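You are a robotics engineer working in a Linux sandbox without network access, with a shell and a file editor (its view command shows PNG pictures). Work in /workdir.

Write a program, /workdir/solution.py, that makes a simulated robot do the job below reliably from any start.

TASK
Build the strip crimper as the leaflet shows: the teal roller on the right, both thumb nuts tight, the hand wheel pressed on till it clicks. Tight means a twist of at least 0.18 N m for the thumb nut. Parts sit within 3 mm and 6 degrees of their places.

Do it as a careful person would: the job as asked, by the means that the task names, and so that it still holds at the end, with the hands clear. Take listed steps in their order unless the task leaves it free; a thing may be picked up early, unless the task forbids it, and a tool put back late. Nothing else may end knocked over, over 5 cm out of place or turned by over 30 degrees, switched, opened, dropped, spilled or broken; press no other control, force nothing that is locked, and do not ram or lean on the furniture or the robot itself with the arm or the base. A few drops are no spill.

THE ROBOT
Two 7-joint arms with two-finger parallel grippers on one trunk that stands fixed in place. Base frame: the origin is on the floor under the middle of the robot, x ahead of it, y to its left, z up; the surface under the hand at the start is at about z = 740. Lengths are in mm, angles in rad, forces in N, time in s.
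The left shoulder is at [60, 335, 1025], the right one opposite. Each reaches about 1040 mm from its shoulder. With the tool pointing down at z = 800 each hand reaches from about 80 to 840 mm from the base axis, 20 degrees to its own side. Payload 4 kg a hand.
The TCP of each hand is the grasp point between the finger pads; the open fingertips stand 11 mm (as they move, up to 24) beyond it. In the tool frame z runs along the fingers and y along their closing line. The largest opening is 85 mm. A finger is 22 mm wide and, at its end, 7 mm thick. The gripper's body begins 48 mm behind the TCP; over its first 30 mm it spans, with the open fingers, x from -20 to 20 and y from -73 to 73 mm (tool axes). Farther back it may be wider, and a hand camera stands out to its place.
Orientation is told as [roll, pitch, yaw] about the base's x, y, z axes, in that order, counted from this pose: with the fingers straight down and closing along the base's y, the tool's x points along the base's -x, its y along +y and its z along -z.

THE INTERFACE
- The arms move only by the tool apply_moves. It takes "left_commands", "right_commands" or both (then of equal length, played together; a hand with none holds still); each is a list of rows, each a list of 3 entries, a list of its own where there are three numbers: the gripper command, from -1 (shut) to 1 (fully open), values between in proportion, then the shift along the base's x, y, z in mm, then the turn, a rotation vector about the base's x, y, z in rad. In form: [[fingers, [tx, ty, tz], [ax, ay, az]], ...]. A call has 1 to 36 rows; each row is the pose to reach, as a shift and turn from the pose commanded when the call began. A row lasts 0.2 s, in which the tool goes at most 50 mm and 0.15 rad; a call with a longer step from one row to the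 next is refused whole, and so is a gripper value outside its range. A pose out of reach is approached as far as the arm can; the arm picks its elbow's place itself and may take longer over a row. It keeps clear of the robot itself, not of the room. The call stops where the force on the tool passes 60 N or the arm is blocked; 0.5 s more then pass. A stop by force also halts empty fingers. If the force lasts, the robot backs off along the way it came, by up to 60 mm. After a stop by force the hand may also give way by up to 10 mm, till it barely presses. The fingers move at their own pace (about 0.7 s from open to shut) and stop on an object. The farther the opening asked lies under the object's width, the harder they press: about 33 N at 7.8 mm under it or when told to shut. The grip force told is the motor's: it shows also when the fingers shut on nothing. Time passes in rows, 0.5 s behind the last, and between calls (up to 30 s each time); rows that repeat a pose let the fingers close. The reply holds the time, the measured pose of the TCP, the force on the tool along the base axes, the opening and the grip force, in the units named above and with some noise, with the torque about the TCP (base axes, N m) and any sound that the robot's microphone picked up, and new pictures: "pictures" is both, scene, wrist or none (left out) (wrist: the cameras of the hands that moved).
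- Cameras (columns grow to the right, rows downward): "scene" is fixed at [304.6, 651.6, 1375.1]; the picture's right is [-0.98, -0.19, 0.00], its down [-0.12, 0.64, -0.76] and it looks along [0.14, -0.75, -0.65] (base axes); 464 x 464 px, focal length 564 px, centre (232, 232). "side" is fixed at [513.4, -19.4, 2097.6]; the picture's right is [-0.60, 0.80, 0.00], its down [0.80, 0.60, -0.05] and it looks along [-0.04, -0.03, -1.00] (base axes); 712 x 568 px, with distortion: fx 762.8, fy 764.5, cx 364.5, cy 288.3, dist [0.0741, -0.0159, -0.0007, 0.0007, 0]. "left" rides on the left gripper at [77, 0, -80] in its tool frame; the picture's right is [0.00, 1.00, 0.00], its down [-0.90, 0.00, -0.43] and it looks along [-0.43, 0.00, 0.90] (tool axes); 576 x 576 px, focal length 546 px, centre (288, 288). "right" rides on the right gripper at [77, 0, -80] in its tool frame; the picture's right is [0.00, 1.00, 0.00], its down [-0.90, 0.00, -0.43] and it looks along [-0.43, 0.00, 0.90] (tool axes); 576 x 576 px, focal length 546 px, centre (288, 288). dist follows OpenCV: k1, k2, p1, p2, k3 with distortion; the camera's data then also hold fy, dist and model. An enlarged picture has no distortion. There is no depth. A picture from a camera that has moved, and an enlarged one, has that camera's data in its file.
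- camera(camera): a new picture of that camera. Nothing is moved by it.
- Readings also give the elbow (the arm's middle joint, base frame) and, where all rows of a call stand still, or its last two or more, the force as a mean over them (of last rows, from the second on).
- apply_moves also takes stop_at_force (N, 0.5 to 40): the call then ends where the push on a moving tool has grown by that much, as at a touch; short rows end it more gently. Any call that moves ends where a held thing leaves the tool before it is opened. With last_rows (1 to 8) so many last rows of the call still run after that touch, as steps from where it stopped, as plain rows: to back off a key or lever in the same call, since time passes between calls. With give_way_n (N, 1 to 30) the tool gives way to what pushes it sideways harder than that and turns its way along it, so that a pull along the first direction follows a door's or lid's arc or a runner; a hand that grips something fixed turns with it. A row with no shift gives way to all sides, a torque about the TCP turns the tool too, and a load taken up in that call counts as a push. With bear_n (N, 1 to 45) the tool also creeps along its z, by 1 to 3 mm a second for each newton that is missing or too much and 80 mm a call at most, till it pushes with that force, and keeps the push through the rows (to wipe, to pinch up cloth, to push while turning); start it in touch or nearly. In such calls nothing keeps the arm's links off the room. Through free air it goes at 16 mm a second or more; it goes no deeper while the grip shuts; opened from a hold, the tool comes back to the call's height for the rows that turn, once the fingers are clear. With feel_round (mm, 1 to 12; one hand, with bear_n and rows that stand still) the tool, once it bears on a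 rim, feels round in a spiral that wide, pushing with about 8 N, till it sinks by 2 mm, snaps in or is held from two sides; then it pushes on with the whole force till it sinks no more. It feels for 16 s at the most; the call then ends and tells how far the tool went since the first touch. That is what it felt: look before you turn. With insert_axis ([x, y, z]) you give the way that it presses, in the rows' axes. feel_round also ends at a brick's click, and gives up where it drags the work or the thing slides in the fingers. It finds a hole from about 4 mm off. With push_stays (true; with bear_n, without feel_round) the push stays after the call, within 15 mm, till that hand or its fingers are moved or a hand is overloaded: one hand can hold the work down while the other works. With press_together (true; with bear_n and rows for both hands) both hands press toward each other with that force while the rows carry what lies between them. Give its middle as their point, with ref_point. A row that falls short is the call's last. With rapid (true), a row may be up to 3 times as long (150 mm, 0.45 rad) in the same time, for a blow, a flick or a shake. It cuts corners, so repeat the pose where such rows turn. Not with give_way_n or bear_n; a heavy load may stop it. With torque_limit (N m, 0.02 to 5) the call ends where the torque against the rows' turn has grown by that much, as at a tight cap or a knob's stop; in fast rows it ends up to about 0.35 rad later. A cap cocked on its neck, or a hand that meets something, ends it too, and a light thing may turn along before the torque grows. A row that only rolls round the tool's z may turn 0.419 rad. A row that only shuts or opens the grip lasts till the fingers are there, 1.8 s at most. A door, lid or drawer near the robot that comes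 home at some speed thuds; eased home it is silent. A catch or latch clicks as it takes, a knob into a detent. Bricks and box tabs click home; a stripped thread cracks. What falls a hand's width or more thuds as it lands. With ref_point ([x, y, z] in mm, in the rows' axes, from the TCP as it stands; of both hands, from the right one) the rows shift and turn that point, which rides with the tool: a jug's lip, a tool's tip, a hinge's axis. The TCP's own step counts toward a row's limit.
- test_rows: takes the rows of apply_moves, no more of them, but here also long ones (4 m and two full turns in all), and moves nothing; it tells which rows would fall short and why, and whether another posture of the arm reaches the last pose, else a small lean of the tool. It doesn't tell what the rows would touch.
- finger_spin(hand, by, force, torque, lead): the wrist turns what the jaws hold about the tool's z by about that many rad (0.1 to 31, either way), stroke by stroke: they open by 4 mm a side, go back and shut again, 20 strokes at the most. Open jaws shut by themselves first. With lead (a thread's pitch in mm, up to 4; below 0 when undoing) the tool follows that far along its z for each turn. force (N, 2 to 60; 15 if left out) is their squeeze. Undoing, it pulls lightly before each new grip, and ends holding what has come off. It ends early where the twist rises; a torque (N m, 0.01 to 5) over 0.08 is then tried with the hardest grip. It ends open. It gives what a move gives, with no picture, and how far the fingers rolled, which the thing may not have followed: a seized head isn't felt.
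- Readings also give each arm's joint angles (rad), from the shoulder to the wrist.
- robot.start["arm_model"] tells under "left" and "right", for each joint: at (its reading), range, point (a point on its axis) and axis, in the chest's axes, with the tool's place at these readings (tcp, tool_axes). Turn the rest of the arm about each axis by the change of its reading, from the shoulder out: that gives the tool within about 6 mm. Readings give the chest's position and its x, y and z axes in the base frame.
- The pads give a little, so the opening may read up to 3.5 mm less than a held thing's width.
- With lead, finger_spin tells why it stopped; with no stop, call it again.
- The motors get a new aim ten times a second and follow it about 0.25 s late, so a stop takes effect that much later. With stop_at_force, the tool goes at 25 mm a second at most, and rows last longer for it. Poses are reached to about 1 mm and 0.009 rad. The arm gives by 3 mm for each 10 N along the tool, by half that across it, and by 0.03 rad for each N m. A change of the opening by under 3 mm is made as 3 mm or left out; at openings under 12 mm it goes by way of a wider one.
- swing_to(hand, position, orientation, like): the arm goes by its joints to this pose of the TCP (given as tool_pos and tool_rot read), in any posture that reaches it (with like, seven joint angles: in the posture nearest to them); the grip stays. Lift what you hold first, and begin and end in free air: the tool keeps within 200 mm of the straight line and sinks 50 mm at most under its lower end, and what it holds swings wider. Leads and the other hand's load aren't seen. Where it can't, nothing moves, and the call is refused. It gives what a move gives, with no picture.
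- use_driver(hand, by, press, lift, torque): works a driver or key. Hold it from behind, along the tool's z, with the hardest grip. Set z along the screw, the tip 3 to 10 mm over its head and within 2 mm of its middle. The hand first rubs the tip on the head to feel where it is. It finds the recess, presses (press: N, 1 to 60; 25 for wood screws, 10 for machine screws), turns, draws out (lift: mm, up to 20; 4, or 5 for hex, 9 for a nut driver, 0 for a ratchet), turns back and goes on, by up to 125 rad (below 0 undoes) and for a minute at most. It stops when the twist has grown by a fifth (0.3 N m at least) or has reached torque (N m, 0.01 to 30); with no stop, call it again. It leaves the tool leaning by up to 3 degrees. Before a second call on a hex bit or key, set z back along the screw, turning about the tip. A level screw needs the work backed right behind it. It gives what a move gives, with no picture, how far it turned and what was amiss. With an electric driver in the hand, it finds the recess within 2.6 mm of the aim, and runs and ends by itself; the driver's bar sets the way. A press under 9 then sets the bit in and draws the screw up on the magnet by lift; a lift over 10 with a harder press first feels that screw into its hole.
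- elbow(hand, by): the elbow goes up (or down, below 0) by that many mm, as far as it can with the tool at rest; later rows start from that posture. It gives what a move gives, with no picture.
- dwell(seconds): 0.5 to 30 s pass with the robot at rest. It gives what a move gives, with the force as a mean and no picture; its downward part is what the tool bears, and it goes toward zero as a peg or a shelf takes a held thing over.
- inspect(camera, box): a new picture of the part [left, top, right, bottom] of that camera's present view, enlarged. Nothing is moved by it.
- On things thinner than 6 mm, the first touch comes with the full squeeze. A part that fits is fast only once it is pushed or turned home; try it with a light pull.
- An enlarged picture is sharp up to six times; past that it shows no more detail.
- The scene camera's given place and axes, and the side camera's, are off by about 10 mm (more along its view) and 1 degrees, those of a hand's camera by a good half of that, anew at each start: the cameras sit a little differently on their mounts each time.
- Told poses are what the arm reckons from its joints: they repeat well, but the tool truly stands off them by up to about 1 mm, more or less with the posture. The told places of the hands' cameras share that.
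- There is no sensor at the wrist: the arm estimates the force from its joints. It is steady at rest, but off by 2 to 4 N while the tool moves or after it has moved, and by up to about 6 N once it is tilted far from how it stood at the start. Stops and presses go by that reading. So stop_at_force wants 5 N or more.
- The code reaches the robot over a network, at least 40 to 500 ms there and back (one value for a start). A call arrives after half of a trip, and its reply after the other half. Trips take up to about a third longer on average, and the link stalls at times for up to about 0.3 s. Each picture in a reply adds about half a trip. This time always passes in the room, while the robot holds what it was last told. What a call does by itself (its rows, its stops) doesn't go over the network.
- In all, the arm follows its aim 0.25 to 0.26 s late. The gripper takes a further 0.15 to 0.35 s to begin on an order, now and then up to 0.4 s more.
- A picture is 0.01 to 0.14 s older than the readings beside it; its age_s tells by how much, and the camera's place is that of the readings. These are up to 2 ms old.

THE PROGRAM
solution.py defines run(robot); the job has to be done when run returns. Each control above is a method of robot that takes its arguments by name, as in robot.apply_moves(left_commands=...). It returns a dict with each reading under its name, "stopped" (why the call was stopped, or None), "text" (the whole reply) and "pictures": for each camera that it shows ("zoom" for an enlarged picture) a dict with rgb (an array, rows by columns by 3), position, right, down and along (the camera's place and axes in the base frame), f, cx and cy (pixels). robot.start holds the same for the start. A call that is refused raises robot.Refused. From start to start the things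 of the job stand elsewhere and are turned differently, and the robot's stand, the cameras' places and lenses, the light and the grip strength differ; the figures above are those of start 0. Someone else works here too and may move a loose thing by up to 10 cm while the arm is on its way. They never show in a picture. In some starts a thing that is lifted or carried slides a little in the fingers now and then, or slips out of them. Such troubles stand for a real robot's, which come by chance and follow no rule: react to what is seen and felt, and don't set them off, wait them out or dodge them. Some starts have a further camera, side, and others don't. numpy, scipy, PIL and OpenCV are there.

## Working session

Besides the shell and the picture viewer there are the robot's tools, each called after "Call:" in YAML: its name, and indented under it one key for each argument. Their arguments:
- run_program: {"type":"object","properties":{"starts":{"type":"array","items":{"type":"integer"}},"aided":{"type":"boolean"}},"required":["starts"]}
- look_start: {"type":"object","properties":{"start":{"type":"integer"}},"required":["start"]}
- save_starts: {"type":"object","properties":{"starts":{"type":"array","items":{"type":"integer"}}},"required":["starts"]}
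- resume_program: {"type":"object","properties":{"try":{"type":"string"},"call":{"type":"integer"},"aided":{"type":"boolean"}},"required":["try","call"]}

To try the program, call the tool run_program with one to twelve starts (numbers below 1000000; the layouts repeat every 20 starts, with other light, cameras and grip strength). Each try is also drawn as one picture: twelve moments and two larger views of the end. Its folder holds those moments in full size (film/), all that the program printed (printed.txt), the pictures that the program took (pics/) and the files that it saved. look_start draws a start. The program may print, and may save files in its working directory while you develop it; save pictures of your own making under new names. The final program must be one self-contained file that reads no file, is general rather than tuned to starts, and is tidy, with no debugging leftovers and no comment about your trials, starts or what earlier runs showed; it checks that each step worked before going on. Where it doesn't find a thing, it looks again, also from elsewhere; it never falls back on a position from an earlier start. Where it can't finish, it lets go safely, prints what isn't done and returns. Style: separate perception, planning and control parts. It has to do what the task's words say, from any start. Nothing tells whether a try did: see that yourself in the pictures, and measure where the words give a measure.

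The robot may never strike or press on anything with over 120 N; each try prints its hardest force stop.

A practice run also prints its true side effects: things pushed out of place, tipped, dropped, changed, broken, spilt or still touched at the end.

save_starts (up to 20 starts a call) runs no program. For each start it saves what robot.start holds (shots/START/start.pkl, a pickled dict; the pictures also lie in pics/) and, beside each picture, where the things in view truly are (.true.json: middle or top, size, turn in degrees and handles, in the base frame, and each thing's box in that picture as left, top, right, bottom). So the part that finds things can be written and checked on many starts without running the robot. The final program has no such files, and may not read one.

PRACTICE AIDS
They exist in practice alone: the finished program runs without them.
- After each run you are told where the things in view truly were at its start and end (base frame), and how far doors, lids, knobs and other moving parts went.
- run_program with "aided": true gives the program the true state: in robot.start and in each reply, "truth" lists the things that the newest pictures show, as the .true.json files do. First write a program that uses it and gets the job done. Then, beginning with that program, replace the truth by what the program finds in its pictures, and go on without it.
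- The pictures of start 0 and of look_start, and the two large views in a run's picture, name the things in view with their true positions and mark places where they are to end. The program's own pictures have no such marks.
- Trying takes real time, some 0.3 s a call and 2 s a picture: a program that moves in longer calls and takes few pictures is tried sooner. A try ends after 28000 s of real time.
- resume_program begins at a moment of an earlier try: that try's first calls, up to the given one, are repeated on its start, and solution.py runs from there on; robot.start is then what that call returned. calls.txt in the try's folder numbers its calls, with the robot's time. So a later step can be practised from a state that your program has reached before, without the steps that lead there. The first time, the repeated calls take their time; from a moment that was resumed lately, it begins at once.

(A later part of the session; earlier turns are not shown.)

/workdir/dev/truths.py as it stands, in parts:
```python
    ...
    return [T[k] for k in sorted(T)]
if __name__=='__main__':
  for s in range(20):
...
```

View /workdir/dev/m.png

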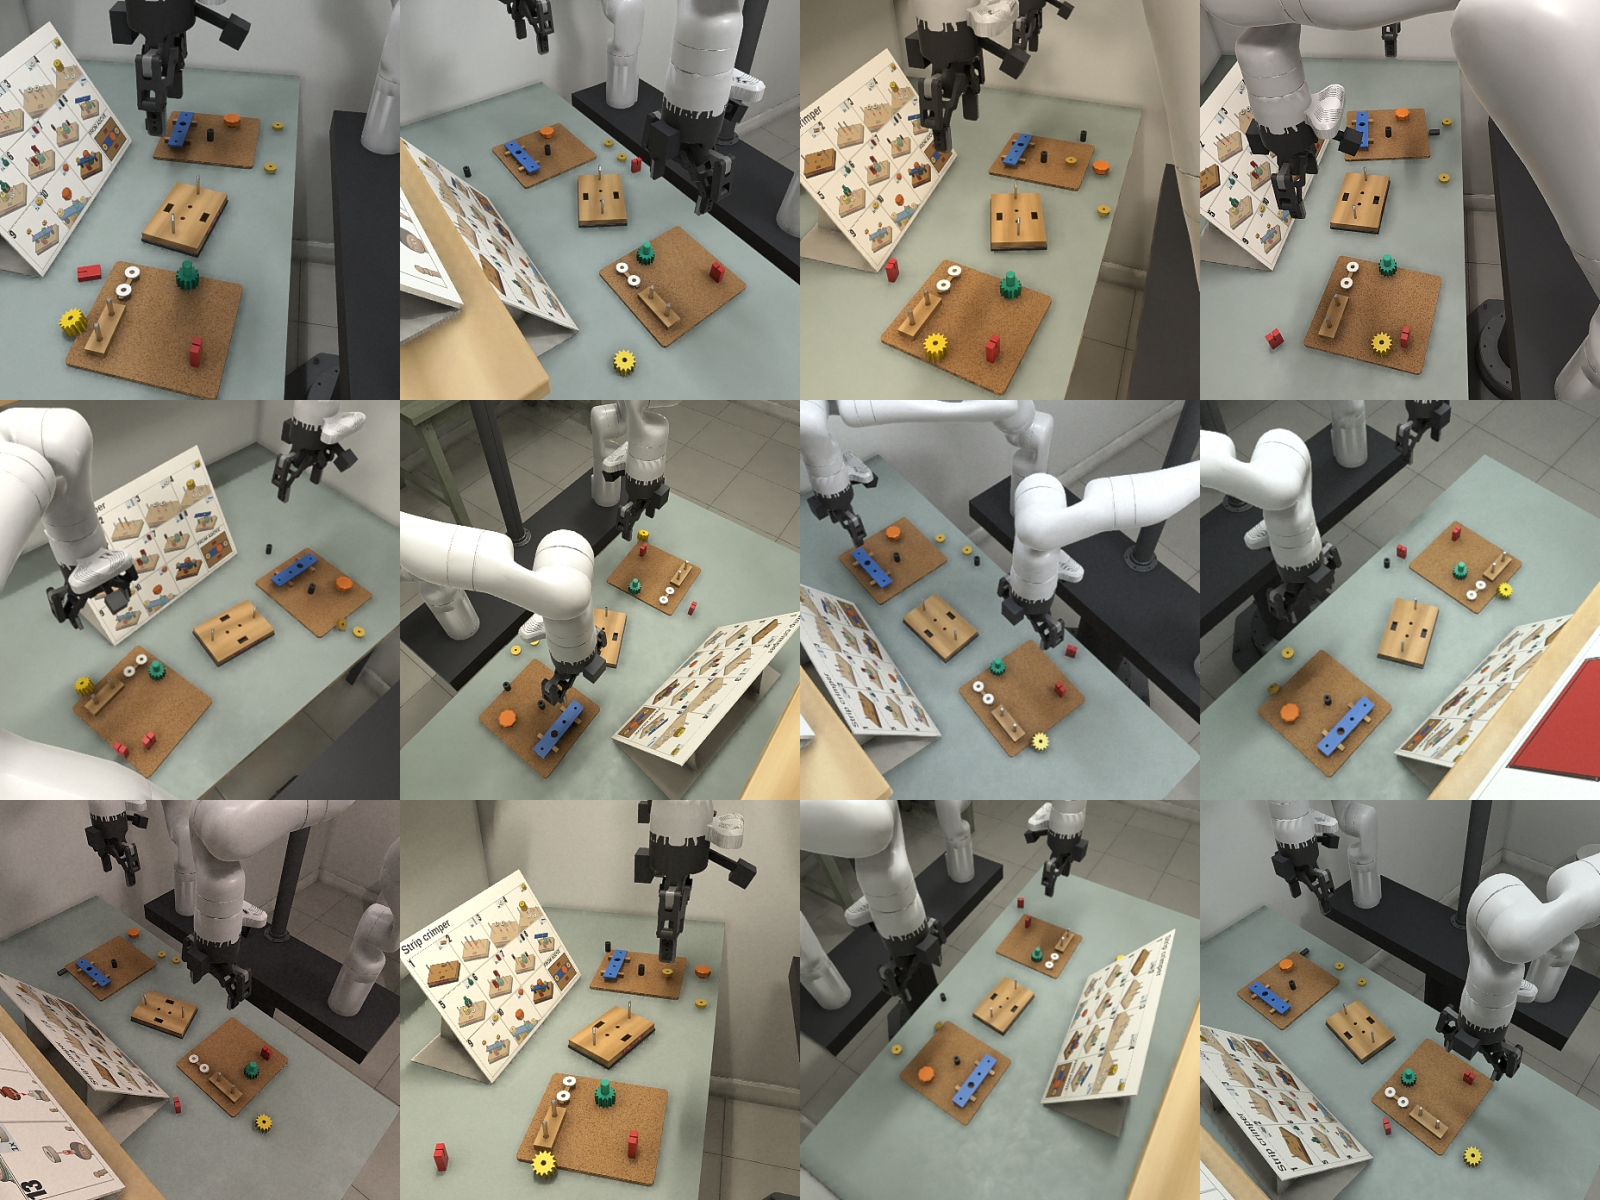

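```bash
cd /workdir; cat > dev/base.py <<'E'
import numpy as np, cv2, pickle
from scipy.spatial.transform import Rotation as Rot
R0=np.diag([-1.,1,-1])
def rot(rpy): return Rot.from_euler('xyz',rpy).as_matrix()@R0
class A:
    def __init__(s,robot):
        s.r=robot; s.last=robot.start
        s.p={h:np.array(robot.start[h+'_tool_pos'],float) for h in('left','right')}
        s.R={h:rot(robot.start[h+'_tool_rot']) for h in('left','right')}
        s.g={'left':1.,'right':1.}
    def go(s,h,p,R=None,g=None,step=40,hold=2,**k):
        R=s.R[h] if R is None else R
        if g is not None: s.g[h]=g
        d=np.array(p,float)-s.p[h]; w=Rot.from_matrix(R@s.R[h].T).as_rotvec()
        n=int(max(1,np.ceil(np.linalg.norm(d)/step),np.ceil(np.linalg.norm(w)/.14)))
        rows=[[s.g[h],list(d*(i+1)/n),list(w*(i+1)/n)] for i in range(n)]
        rows+= [rows[-1]]*hold
        r=s.r.apply_moves(**{h+'_commands':rows},**k)
        s.p[h]=np.array(p,float); s.R[h]=R; s.last=r
        print(h,np.round(p,1),r[h+'_tool_pos'],r[h+'_tool_rot'],r['stopped'])
        return r
E
cat dev/base.py > solution.py; cat >> solution.py <<'E'
def run(robot):
    a=A(robot)
    print(robot.start.get('truth'))
    r=a.go('left',[420,300,1050])
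    print(r['text']); print(r.keys())
    a.go('right',[450,-20,1100],rot([0,-0.5,0]))
    r=robot.camera(camera='right')
    print(r['text']); print(r.keys())
    for y in (0,1,2):
      for x in (0,1,2):
        robot.inspect(camera='right',box=[x*180,y*160+20,x*180+216,y*160+236])
    a.go('right',[446,4,900],rot([0,0,0]))
    r=robot.camera(camera='right')
    a.go('right',[380,4,830],rot([0,-0.6,0]))
    r=robot.camera(camera='right')
    r=robot.inspect(camera='right',box=[100,100,400,400])
    print(r['text'], {k:v for k,v in r['pictures']['zoom'].items() if k!='rgb'},r['pictures']['zoom']['rgb'].shape)
E
```

```text
(no output)
```

Call:
run_program:
  starts: [0]
  aided: true

```text
start 0: the program ran to its end; ended at 15 s after 17 calls; force stops 0; side effects: none; picture: runs/002_start0/film.png
truly, at the start (base frame, mm): crimper base middle [446.0, 4.0, 775.0], turned -102.0 degrees; axle pin middle [515.0, 289.0, 772.0], turned -94.0 degrees; thick washer middle [508.0, 195.0, 758.0], turned -94.0 degrees; spacer middle [599.0, -300.0, 753.0], turned 151.0 degrees; slotted strip guide middle [375.0, 289.0, 767.0], turned -94.0 degrees; axle pin middle [512.0, 244.0, 772.0], turned -94.0 degrees; thick washer middle [506.0, 157.0, 758.0], turned -94.0 degrees; spacer middle [445.0, -265.0, 761.0], turned -90.0 degrees; slotted strip guide middle [580.0, 161.0, 746.0], turned -69.0 degrees; short fluted roller middle [565.0, 265.0, 756.0], turned -71.0 degrees; necked fluted roller middle [414.0, 154.0, 771.0], turned -12.0 degrees; top plate middle [515.0, -280.0, 762.0], turned -90.0 degrees; thumb nut middle [303.0, -181.0, 746.0], turned -80.0 degrees; thumb nut middle [297.0, -350.0, 746.0], turned 167.0 degrees; hand wheel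 middle [405.0, -338.0, 759.0], turned -90.0 degrees; board of frame parts middle [450.0, -280.0, 750.0], turned -90.0 degrees
truly, at the end (base frame, mm): crimper base middle [446.0, 4.0, 775.0], turned -102.0 degrees; axle pin middle [515.0, 289.0, 772.0], turned -94.0 degrees; thick washer middle [508.0, 195.0, 758.0], turned -94.0 degrees; spacer middle [599.0, -300.0, 753.0], turned 151.0 degrees; slotted strip guide middle [375.0, 289.0, 767.0], turned -94.0 degrees; axle pin middle [512.0, 244.0, 772.0], turned -94.0 degrees; thick washer middle [506.0, 157.0, 758.0], turned -94.0 degrees; spacer middle [445.0, -265.0, 761.0], turned -90.0 degrees; slotted strip guide middle [580.0, 161.0, 746.0], turned -69.0 degrees; short fluted roller middle [565.0, 265.0, 756.0], turned -71.0 degrees; necked fluted roller middle [414.0, 154.0, 771.0], turned -12.0 degrees; top plate middle [515.0, -280.0, 762.0], turned -90.0 degrees; thumb nut middle [303.0, -181.0, 746.0], turned -80.0 degrees; thumb nut middle [297.0, -350.0, 746.0], turned 167.0 degrees; hand wheel middle [405.0, -338.0, 759.0], turned -90.0 degrees; board of rollers middle [441.0, 234.0, 751.0], turned -94.0 degrees
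nut', 'centre': [303.0, -181.0, 746.0], 'size': [26.0, 25.0, 13.0], 'yaw': -80.0, 'tilt': 0, 'foot_top_z': [740.0, 753.0]}, {'name': 'thumb nut', 'centre': [297.0, -350.0, 746.0], 'size': [26.0, 25.0, 13.0], 'yaw': 167.0, 'tilt': 0, 'foot_top_z': [740.0, 753.0]}, {'name': 'hand wheel', 'centre': [405.0, -338.0, 759.0], 'size': [40.0, 39.0, 22.0], 'yaw': -90.0, 'tilt': 0, 'foot_top_z': [748.0, 770.0]}, {'name': 'board of frame parts', 'centre': [450.0, -280.0, 750.0], 'size': [200.0, 220.0, 20.0], 'yaw': -90.0, 'tilt': 0, 'foot_top_z': [740.0, 760.0]}]
left [ 420  300 1050] [420.1, 300.0, 1050.5] [0.0, 0.0, 0.0] None
t: 2.0
left_tool_pos: [420.1, 300.0, 1050.5]
left_tool_rot: [0.0, 0.0, 0.0]
left_wrist_force: [0.8, -1.1, -1.4]
left_mean force: [0.65, -0.38, -1.1]
left_torque: [0.1, 0.18, -0.09]
left_opening: 85.0
left_finger_force: 0.0
left_joint angles: [-0.417, 0.178, -0.59, 1.681, 0.101, 1.312, 2.95]
left_elbow: [123.0, 364.9, 1439.1]
right_tool_pos: [510.0, -187.2, 1007.3]
right_tool_rot: [0.0, -0.001, 0.002]
right_wrist_force: [0.4, 0.8, -0.2]
right_mean force: [0.37, 0.73, -0.12]
right_torque: [-0.11, 0.0, -0.01]
right_opening: 85.0
right_finger_force: 0.2
right_joint angles: [-0.213, 0.562, -0.869, 1.428, 0.429, 1.347, 2.47]
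right_elbow: [273.0, -383.9, 1384.0]
left joints allow a turn about the tool's z of: [0.175, -6.109]
chest position: [-0.1, -0.1, 1024.9]
chest axes: [[1.0, 0.0, 0.0], [0.0, 1.0, 0.0], [0.0, 0.0, 1.0]]
dict_keys(['stopped', 'text', 't', 'left_tool_pos', 'left_tool_rot', 'left_wrist_force', 'left_mean force', 'left_torque', 'left_opening', 'left_finger_force', 'left_joint angles', 'left_elbow', 'right_tool_pos', 'right_tool_rot', 'right_wrist_force', 'right_mean force', 'right_torque', 'right_opening', 'right_finger_force', 'right_joint angles', 'right_elbow', "left joints allow a turn about the tool's z of", 'chest position', 'chest axes', 'truth', 'pictures'])
right [ 450  -20 1100] [449.5, -19.8, 1100.4] [-0.002, -0.499, 0.002] None
taken
dict_keys(['stopped', 'text', 'taken', 'truth', 'pictures'])
right [446   4 900] [446.0, 4.3, 900.2] [0.0, -0.003, -0.002] None
right [380   4 830] [379.9, 4.0, 830.1] [0.004, -0.602, -0.001] None
1.92 times; it has an f, cx and cy of its own {'position': array([270.7,   2.8, 852.6]), 'right': array([-0.0035,  1.    ,  0.0024]), 'down': array([ 5.005e-01, -4.000e-04,  8.657e-01]), 'along': array([ 0.8657,  0.0042, -0.5005]), 'f': 1048.7, 'cx': 361.0, 'cy': 361.0, 'age_s': 0.035} (576, 576, 3)
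```

```bash
cd /workdir; ls runs/002_start0 runs/002_start0/pics; cat runs/002_start0/calls.txt; head -c 600 runs/002_start0/printed.txt
```

```text
runs/002_start0:
calls.txt
film
film.png
pics
printed.txt
solution.py

runs/002_start0/pics:
000_left.json
000_left.png
000_right.json
000_right.png
000_scene.json
000_scene.png
000_side.json
000_side.png
003_right.json
003_right.png
004_zoom.json
004_zoom.png
006_zoom.json
006_zoom.png
007_zoom.json
007_zoom.png
008_zoom.json
008_zoom.png
009_zoom.json
009_zoom.png
010_zoom.json
010_zoom.png
011_zoom.json
011_zoom.png
012_zoom.json
012_zoom.png
013_zoom.json
013_zoom.png
016_right.json
016_right.png
018_right.json
018_right.png
019_zoom.json
019_zoom.png
1 2.0 s apply_moves
2 4.4 s apply_moves
3 4.7 s camera
4 5.1 s inspect
5 5.6 s inspect
6 6.1 s inspect
7 6.6 s inspect
8 7.0 s inspect
9 7.4 s inspect
10 7.9 s inspect
11 8.3 s inspect
12 8.8 s inspect
13 11.3 s apply_moves
14 11.6 s camera
15 14.3 s apply_moves
16 14.6 s camera
17 15.1 s inspect
[{'name': 'crimper base', 'centre': [446.0, 4.0, 775.0], 'size': [160.0, 110.0, 69.0], 'yaw': -102.0, 'tilt': 0, 'foot_top_z': [740.0, 809.0]}, {'name': 'axle pin', 'centre': [515.0, 289.0, 772.0], 'size': [8.0, 8.0, 48.0], 'yaw': -94.0, 'tilt': 0, 'foot_top_z': [748.0, 796.0]}, {'name': 'thick washer', 'centre': [508.0, 195.0, 758.0], 'size': [24.0, 24.0, 4.0], 'yaw': -94.0, 'tilt': 0, 'foot_top_z': [756.0, 760.0]}, {'name': 'spacer', 'centre': [599.0, -300.0, 753.0], 'size': [16.0, 16.0, 27.0], 'yaw': 151.0, 'tilt': 0, 'foot_top_z': [740.0, 767.0]}, {'name': 'slotted strip guide', 'centre': 
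```

```bash
cd /workdir; python3 - <<'E'
import cv2,numpy as np,glob
fs=sorted(glob.glob('runs/002_start0/pics/0[01]*_zoom.png'))[:9]
ims=[cv2.imread(f) for f in fs]
m=np.vstack([np.hstack(ims[i*3:i*3+3]) for i in range(3)])
cv2.imwrite('dev/m.png',m[::-1,::-1])
E
```

```text
(no output)
```

View /workdir/dev/m.png

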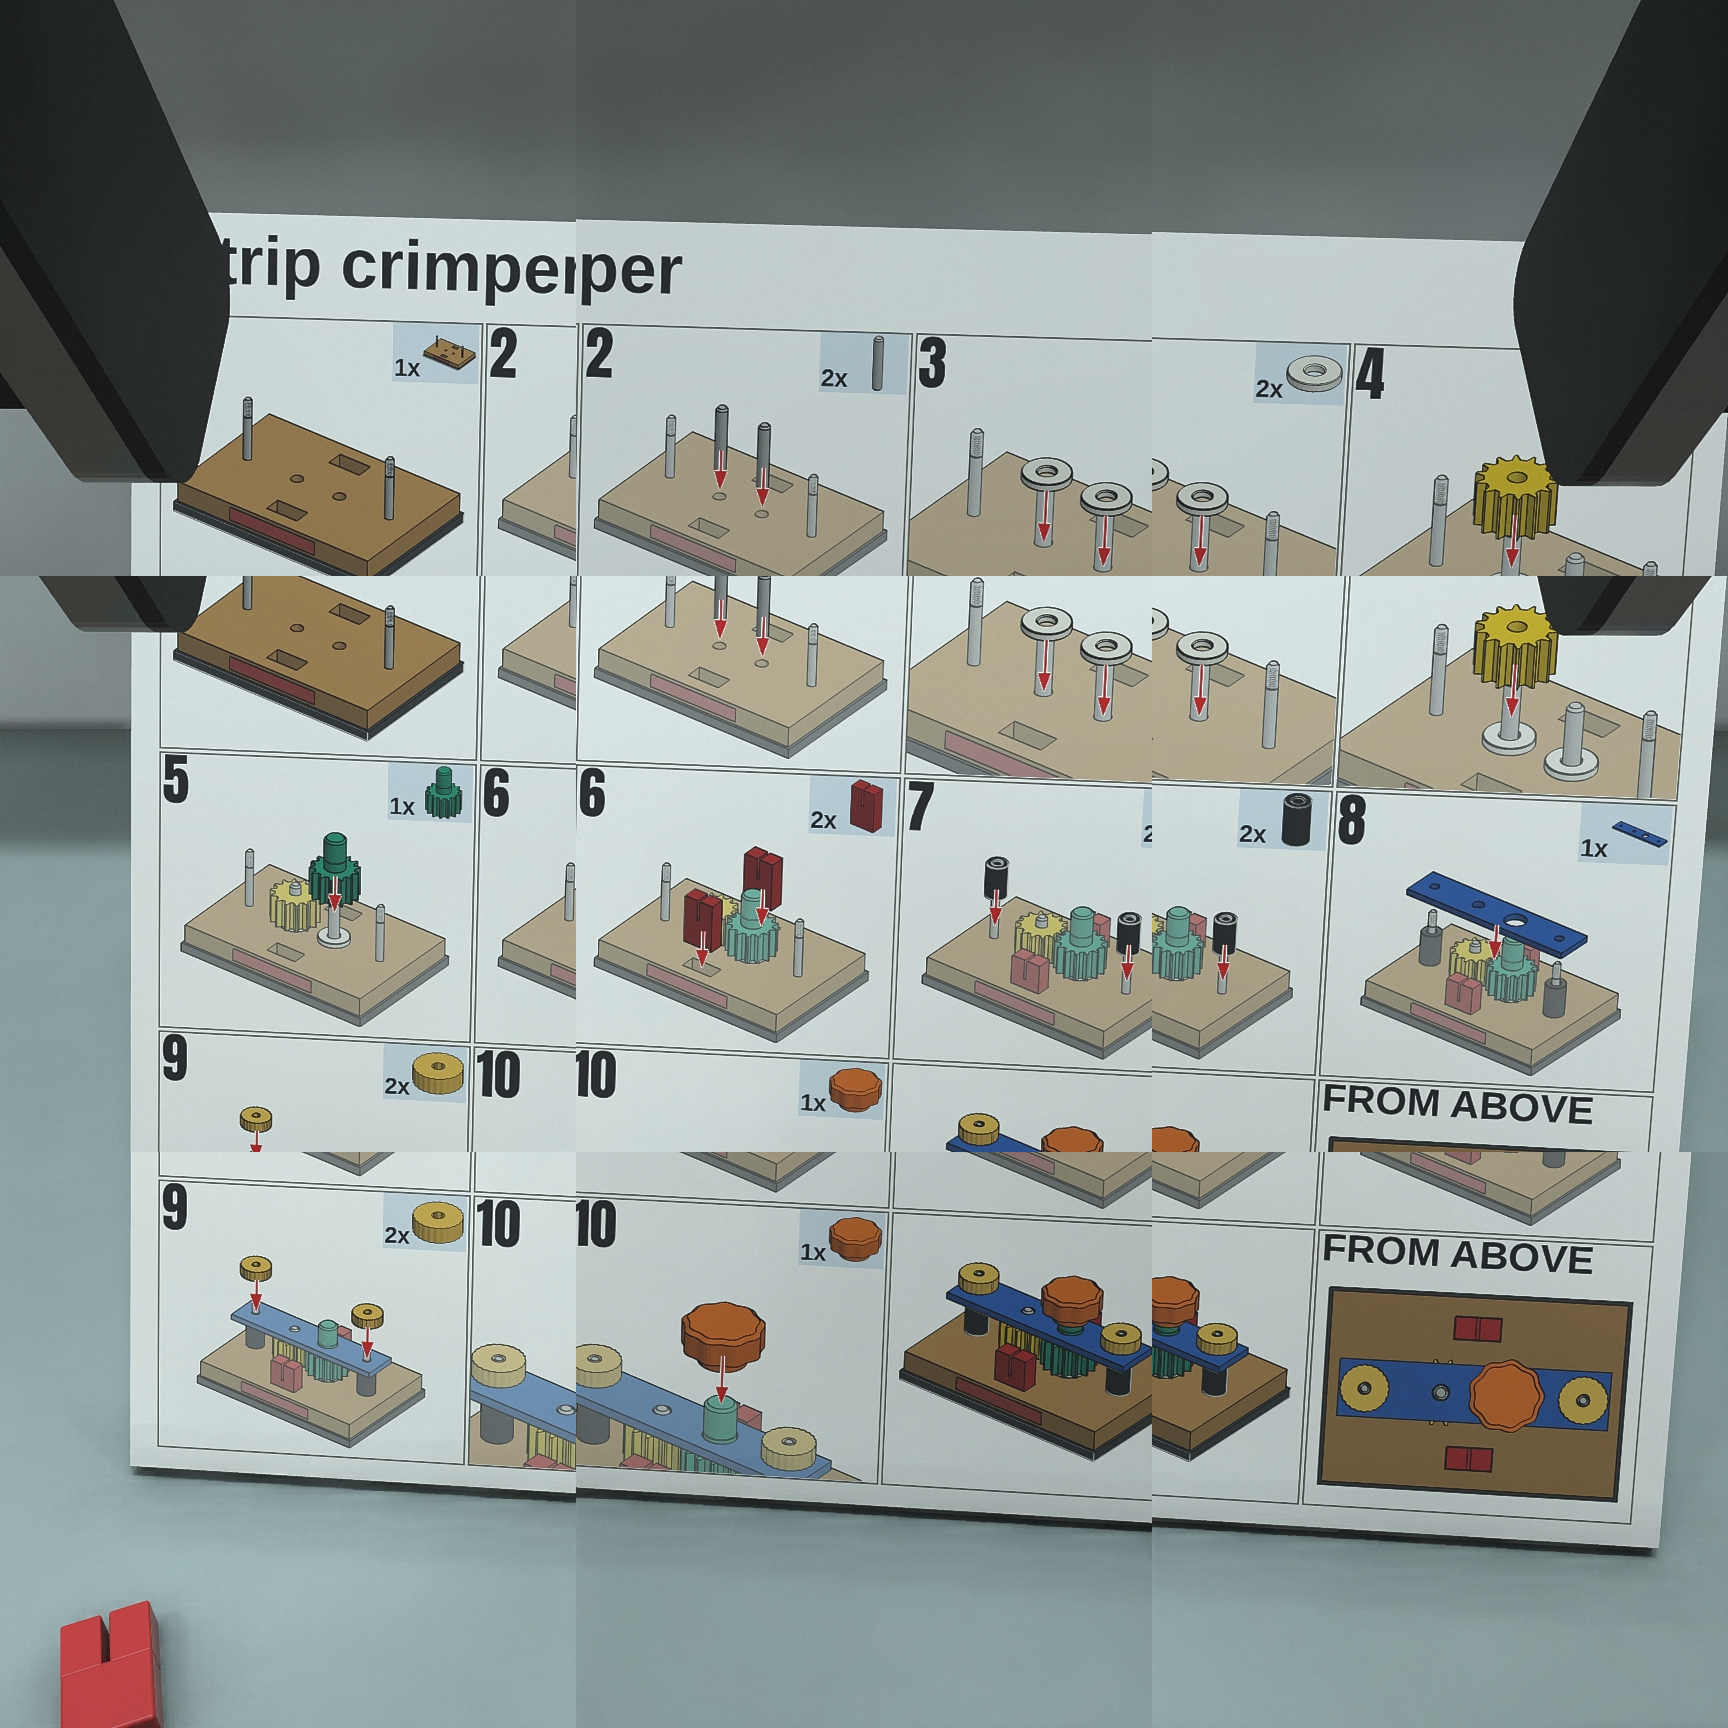

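View /workdir/runs/002_start0/pics/003_right.png

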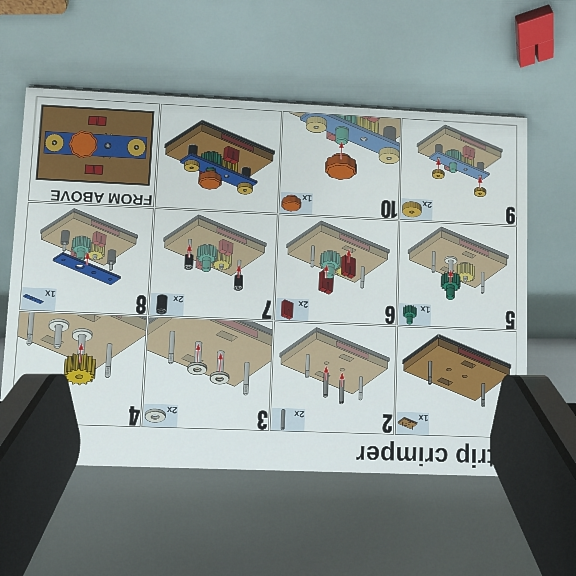

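View /workdir/runs/002_start0/pics/016_right.png

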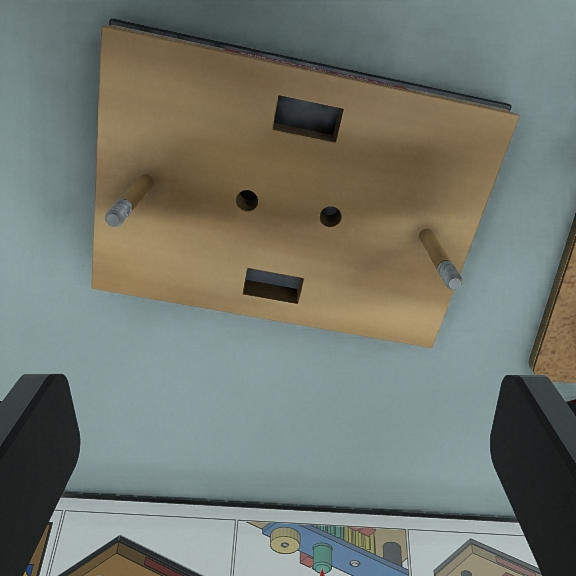

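View /workdir/runs/002_start0/pics/018_right.png

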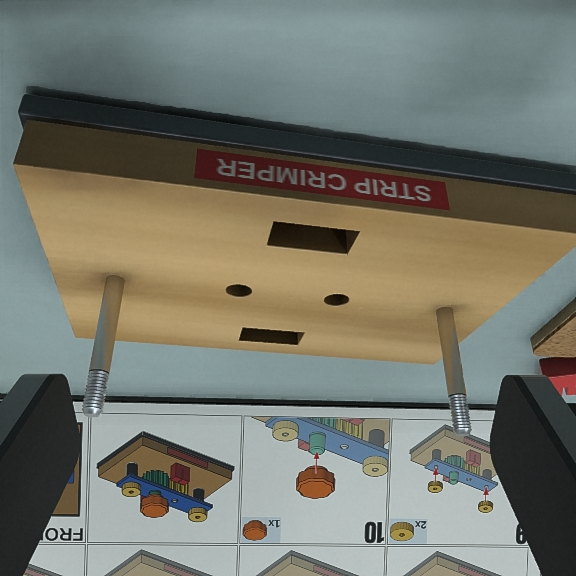

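View /workdir/runs/002_start0/film.png

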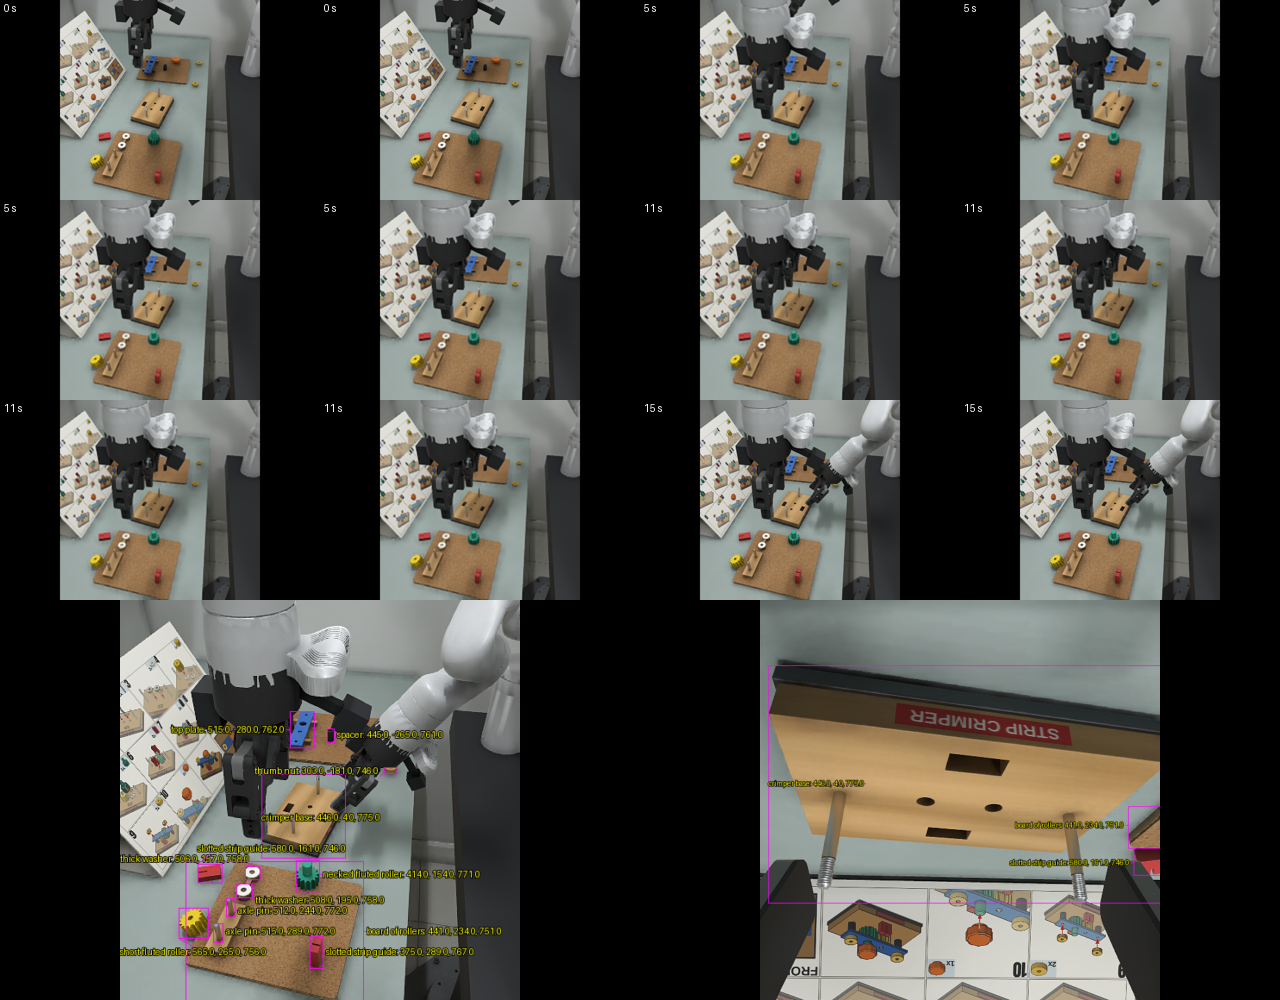

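```bash
cd /workdir; cat >> dev/base.py <<'E'
CAMP=np.array([77.,0,-80]); CAMR=np.array([[0,1,0],[-.9029,0,-.4298],[-.4298,0,.9029]])
def view(a,h,P,dist,pitch,yaw=0,size=60,zoom=True):
    """camera aims at P from dist, tool pitch given"""
    R=rot([0,pitch,yaw]); al=R@CAMR[2]
    p=np.array(P)-al*dist-R@CAMP
    a.go(h,p,R)
    w=size/dist*546/2
    if zoom: return a.r.inspect(camera=h,box=[288-w,288-w,288+w,288+w])
    return a.r.camera(camera=h)
E
cat dev/base.py > solution.py; cat >> solution.py <<'E'
def run(robot):
    a=A(robot)
    a.go('right',[450,-300,1050])
    for P,s in (([414,154,775],60),([507,176,758],80),([513,266,775],90),([375,289,770],60),([565,265,756],60),([580,161,746],60)):
        view(a,'left',P,220,0.3,size=s)
    for P,s in (([414,154,775],70),([507,176,758],80),([513,266,775],100),([375,289,770],60),([565,265,756],60),([580,161,746],60)):
        view(a,'left',P,240,-0.6,size=s)
    a.go('left',[420,300,1050],rot([0,0,0]))
    for P,s in (([515,-280,762],160),([445,-265,761],50),([405,-338,759],60),([303,-181,746],50),([446,4,764],100)):
        view(a,'right',P,220,0.3,size=s)
    a.go('right',[450,-250,950],rot([0,0,0]))
    for P,s in (([515,-280,762],160),([445,-265,761],50),([405,-338,759],60),([446,4,780],140)):
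        view(a,'right',P,240,-0.6,size=s)
    a.go('right',[450,-250,950],rot([0,0,0]))
    view(a,'right',[303,-181,746],240,-0.3,yaw=0,size=50)
E
```

```text
(no output)
```

Call:
run_program:
  starts: [0]

```text
start 0: the program ran to its end; ended at 68 s after 48 calls; force stops 0; side effects: none; picture: runs/003_start0/film.png
truly, at the start (base frame, mm): crimper base middle [446.0, 4.0, 775.0], turned -102.0 degrees; axle pin middle [515.0, 289.0, 772.0], turned -94.0 degrees; thick washer middle [508.0, 195.0, 758.0], turned -94.0 degrees; spacer middle [599.0, -300.0, 753.0], turned 151.0 degrees; slotted strip guide middle [375.0, 289.0, 767.0], turned -94.0 degrees; axle pin middle [512.0, 244.0, 772.0], turned -94.0 degrees; thick washer middle [506.0, 157.0, 758.0], turned -94.0 degrees; spacer middle [445.0, -265.0, 761.0], turned -90.0 degrees; slotted strip guide middle [580.0, 161.0, 746.0], turned -69.0 degrees; short fluted roller middle [565.0, 265.0, 756.0], turned -71.0 degrees; necked fluted roller middle [414.0, 154.0, 771.0], turned -12.0 degrees; top plate middle [515.0, -280.0, 762.0], turned -90.0 degrees; thumb nut middle [303.0, -181.0, 746.0], turned -80.0 degrees; thumb nut middle [297.0, -350.0, 746.0], turned 167.0 degrees; hand wheel middle [405.0, -338.0, 759.0], turned -90.0 degrees; board of frame parts middle [450.0, -280.0, 750.0], turned -90.0 degrees
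truly, at the end (base frame, mm): crimper base middle [446.0, 4.0, 775.0], turned -102.0 degrees; axle pin middle [515.0, 289.0, 772.0], turned -94.0 degrees; thick washer middle [508.0, 195.0, 758.0], turned -94.0 degrees; spacer middle [599.0, -300.0, 753.0], turned 151.0 degrees; slotted strip guide middle [375.0, 289.0, 767.0], turned -94.0 degrees; axle pin middle [512.0, 244.0, 772.0], turned -94.0 degrees; thick washer middle [506.0, 157.0, 758.0], turned -94.0 degrees; spacer middle [445.0, -265.0, 761.0], turned -90.0 degrees; slotted strip guide middle [580.0, 161.0, 746.0], turned -69.0 degrees; short fluted roller middle [565.0, 265.0, 756.0], turned -71.0 degrees; necked fluted roller middle [414.0, 154.0, 771.0], turned -12.0 degrees; top plate middle [515.0, -280.0, 762.0], turned -90.0 degrees; thumb nut middle [303.0, -181.0, 746.0], turned -80.0 degrees; thumb nut middle [297.0, -350.0, 746.0], turned 167.0 degrees; hand wheel middle [405.0, -338.0, 759.0], turned -90.0 degrees; board of frame parts middle [450.0, -280.0, 750.0], turned -90.0 degrees
right [ 450 -300 1050] [449.6, -300.0, 1050.4] [0.0, -0.001, 0.002] None
left [432.3 154.  893.5] [431.8, 153.7, 893.5] [0.002, 0.302, -0.002] None
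left [525.3 176.  876.5] [524.9, 176.2, 876.1] [0.002, 0.302, -0.002] None
left [531.3 266.  893.5] [530.8, 265.9, 893.7] [0.002, 0.302, -0.002] None
left [393.3 289.  888.5] [393.2, 288.9, 888.8] [0.002, 0.302, -0.002] None
left [583.3 265.  874.5] [582.8, 264.6, 874.1] [0.002, 0.302, -0.002] None
left [598.3 161.  864.5] [598.2, 161.0, 864.0] [0.002, 0.302, -0.002] None
left [315.2 154.  873.1] [337.5, 154.6, 872.7] [0.0, -0.533, 0.002] None
left [408.2 176.  856.1] [430.0, 176.4, 855.0] [0.002, -0.53, 0.002] None
left [414.2 266.  873.1] [435.8, 266.7, 872.7] [0.0, -0.532, 0.002] None
left [276.2 289.  868.1] [419.1, 269.6, 872.0] [0.0, -0.532, 0.002] None
left [466.2 265.  854.1] [608.6, 245.8, 858.0] [0.002, -0.527, 0.002] None
left [481.2 161.  844.1] [624.1, 141.0, 848.3] [0.0, -0.529, 0.002] None
left [ 420  300 1050] [562.8, 280.5, 1054.6] [0.003, 0.073, 0.002] None
right [ 533.3 -280.   880.5] [533.3, -279.9, 880.3] [0.003, 0.298, -0.002] None
right [ 463.3 -265.   879.5] [463.1, -265.0, 880.1] [0.003, 0.298, -0.002] None
right [ 423.3 -338.   877.5] [423.3, -337.8, 877.9] [0.003, 0.298, -0.002] None
right [ 321.3 -181.   864.5] [321.3, -180.7, 865.1] [0.003, 0.298, -0.002] None
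right [464.3   4.  882.5] [464.1, 3.8, 882.3] [0.003, 0.298, -0.002] None
right [ 450 -250  950] [449.8, -249.6, 950.2] [0.002, 0.002, 0.002] None
right [ 416.2 -280.   860.1] [421.0, -275.9, 873.7] [0.0, -0.511, 0.005] None
right [ 346.2 -265.   859.1] [408.6, -273.0, 873.6] [0.0, -0.511, 0.003] None
right [ 306.2 -338.   857.1] [407.6, -274.9, 873.7] [0.0, -0.511, 0.005] None
right [347.2   4.  878.1] [447.6, 67.4, 894.3] [0.0, -0.511, 0.003] None
right [ 450 -250  950] [550.7, -186.9, 966.6] [-0.002, 0.093, 0.0] None
right [ 237.6 -181.   868.9] [338.7, -118.4, 885.9] [0.004, -0.21, 0.0] None
```

```bash
cd /workdir; cat > dev/mont.py <<'E'
import cv2,numpy as np,glob,sys,os
def mont(fs,out='/workdir/dev/m.png',cols=3,size=480,flip=False):
    ims=[]
    for f in fs:
        im=cv2.imread(f) if isinstance(f,str) else f
        if flip: im=im[::-1,::-1]
        k=size/max(im.shape[:2]); im=cv2.resize(im,None,fx=k,fy=k,interpolation=cv2.INTER_AREA if k<1 else cv2.INTER_CUBIC)
        c=np.zeros((size,size,3),np.uint8); c[:im.shape[0],:im.shape[1]]=im[:size,:size]
        if isinstance(f,str): cv2.putText(c,os.path.basename(f)[:-4],(4,14),0,.45,(0,255,255),1)
        ims.append(c)
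    while len(ims)%cols: ims.append(np.zeros_like(ims[0]))
    cv2.imwrite(out,np.vstack([np.hstack(ims[i:i+cols]) for i in range(0,len(ims),cols)]))
if __name__=='__main__':
    mont(sys.argv[3:],cols=int(sys.argv[1]),size=int(sys.argv[2]))
E
python3 - <<'E'
import sys,glob; sys.path.insert(0,'/workdir/dev')
from mont import *
fs=sorted(glob.glob('/workdir/runs/003_start0/pics/*zoom.png'))
print(len(fs))
mont(fs[:9],flip=True,size=500)
mont(fs[12:18],out='/workdir/dev/m2.png',flip=True,size=500)
E
```

```text
22
```

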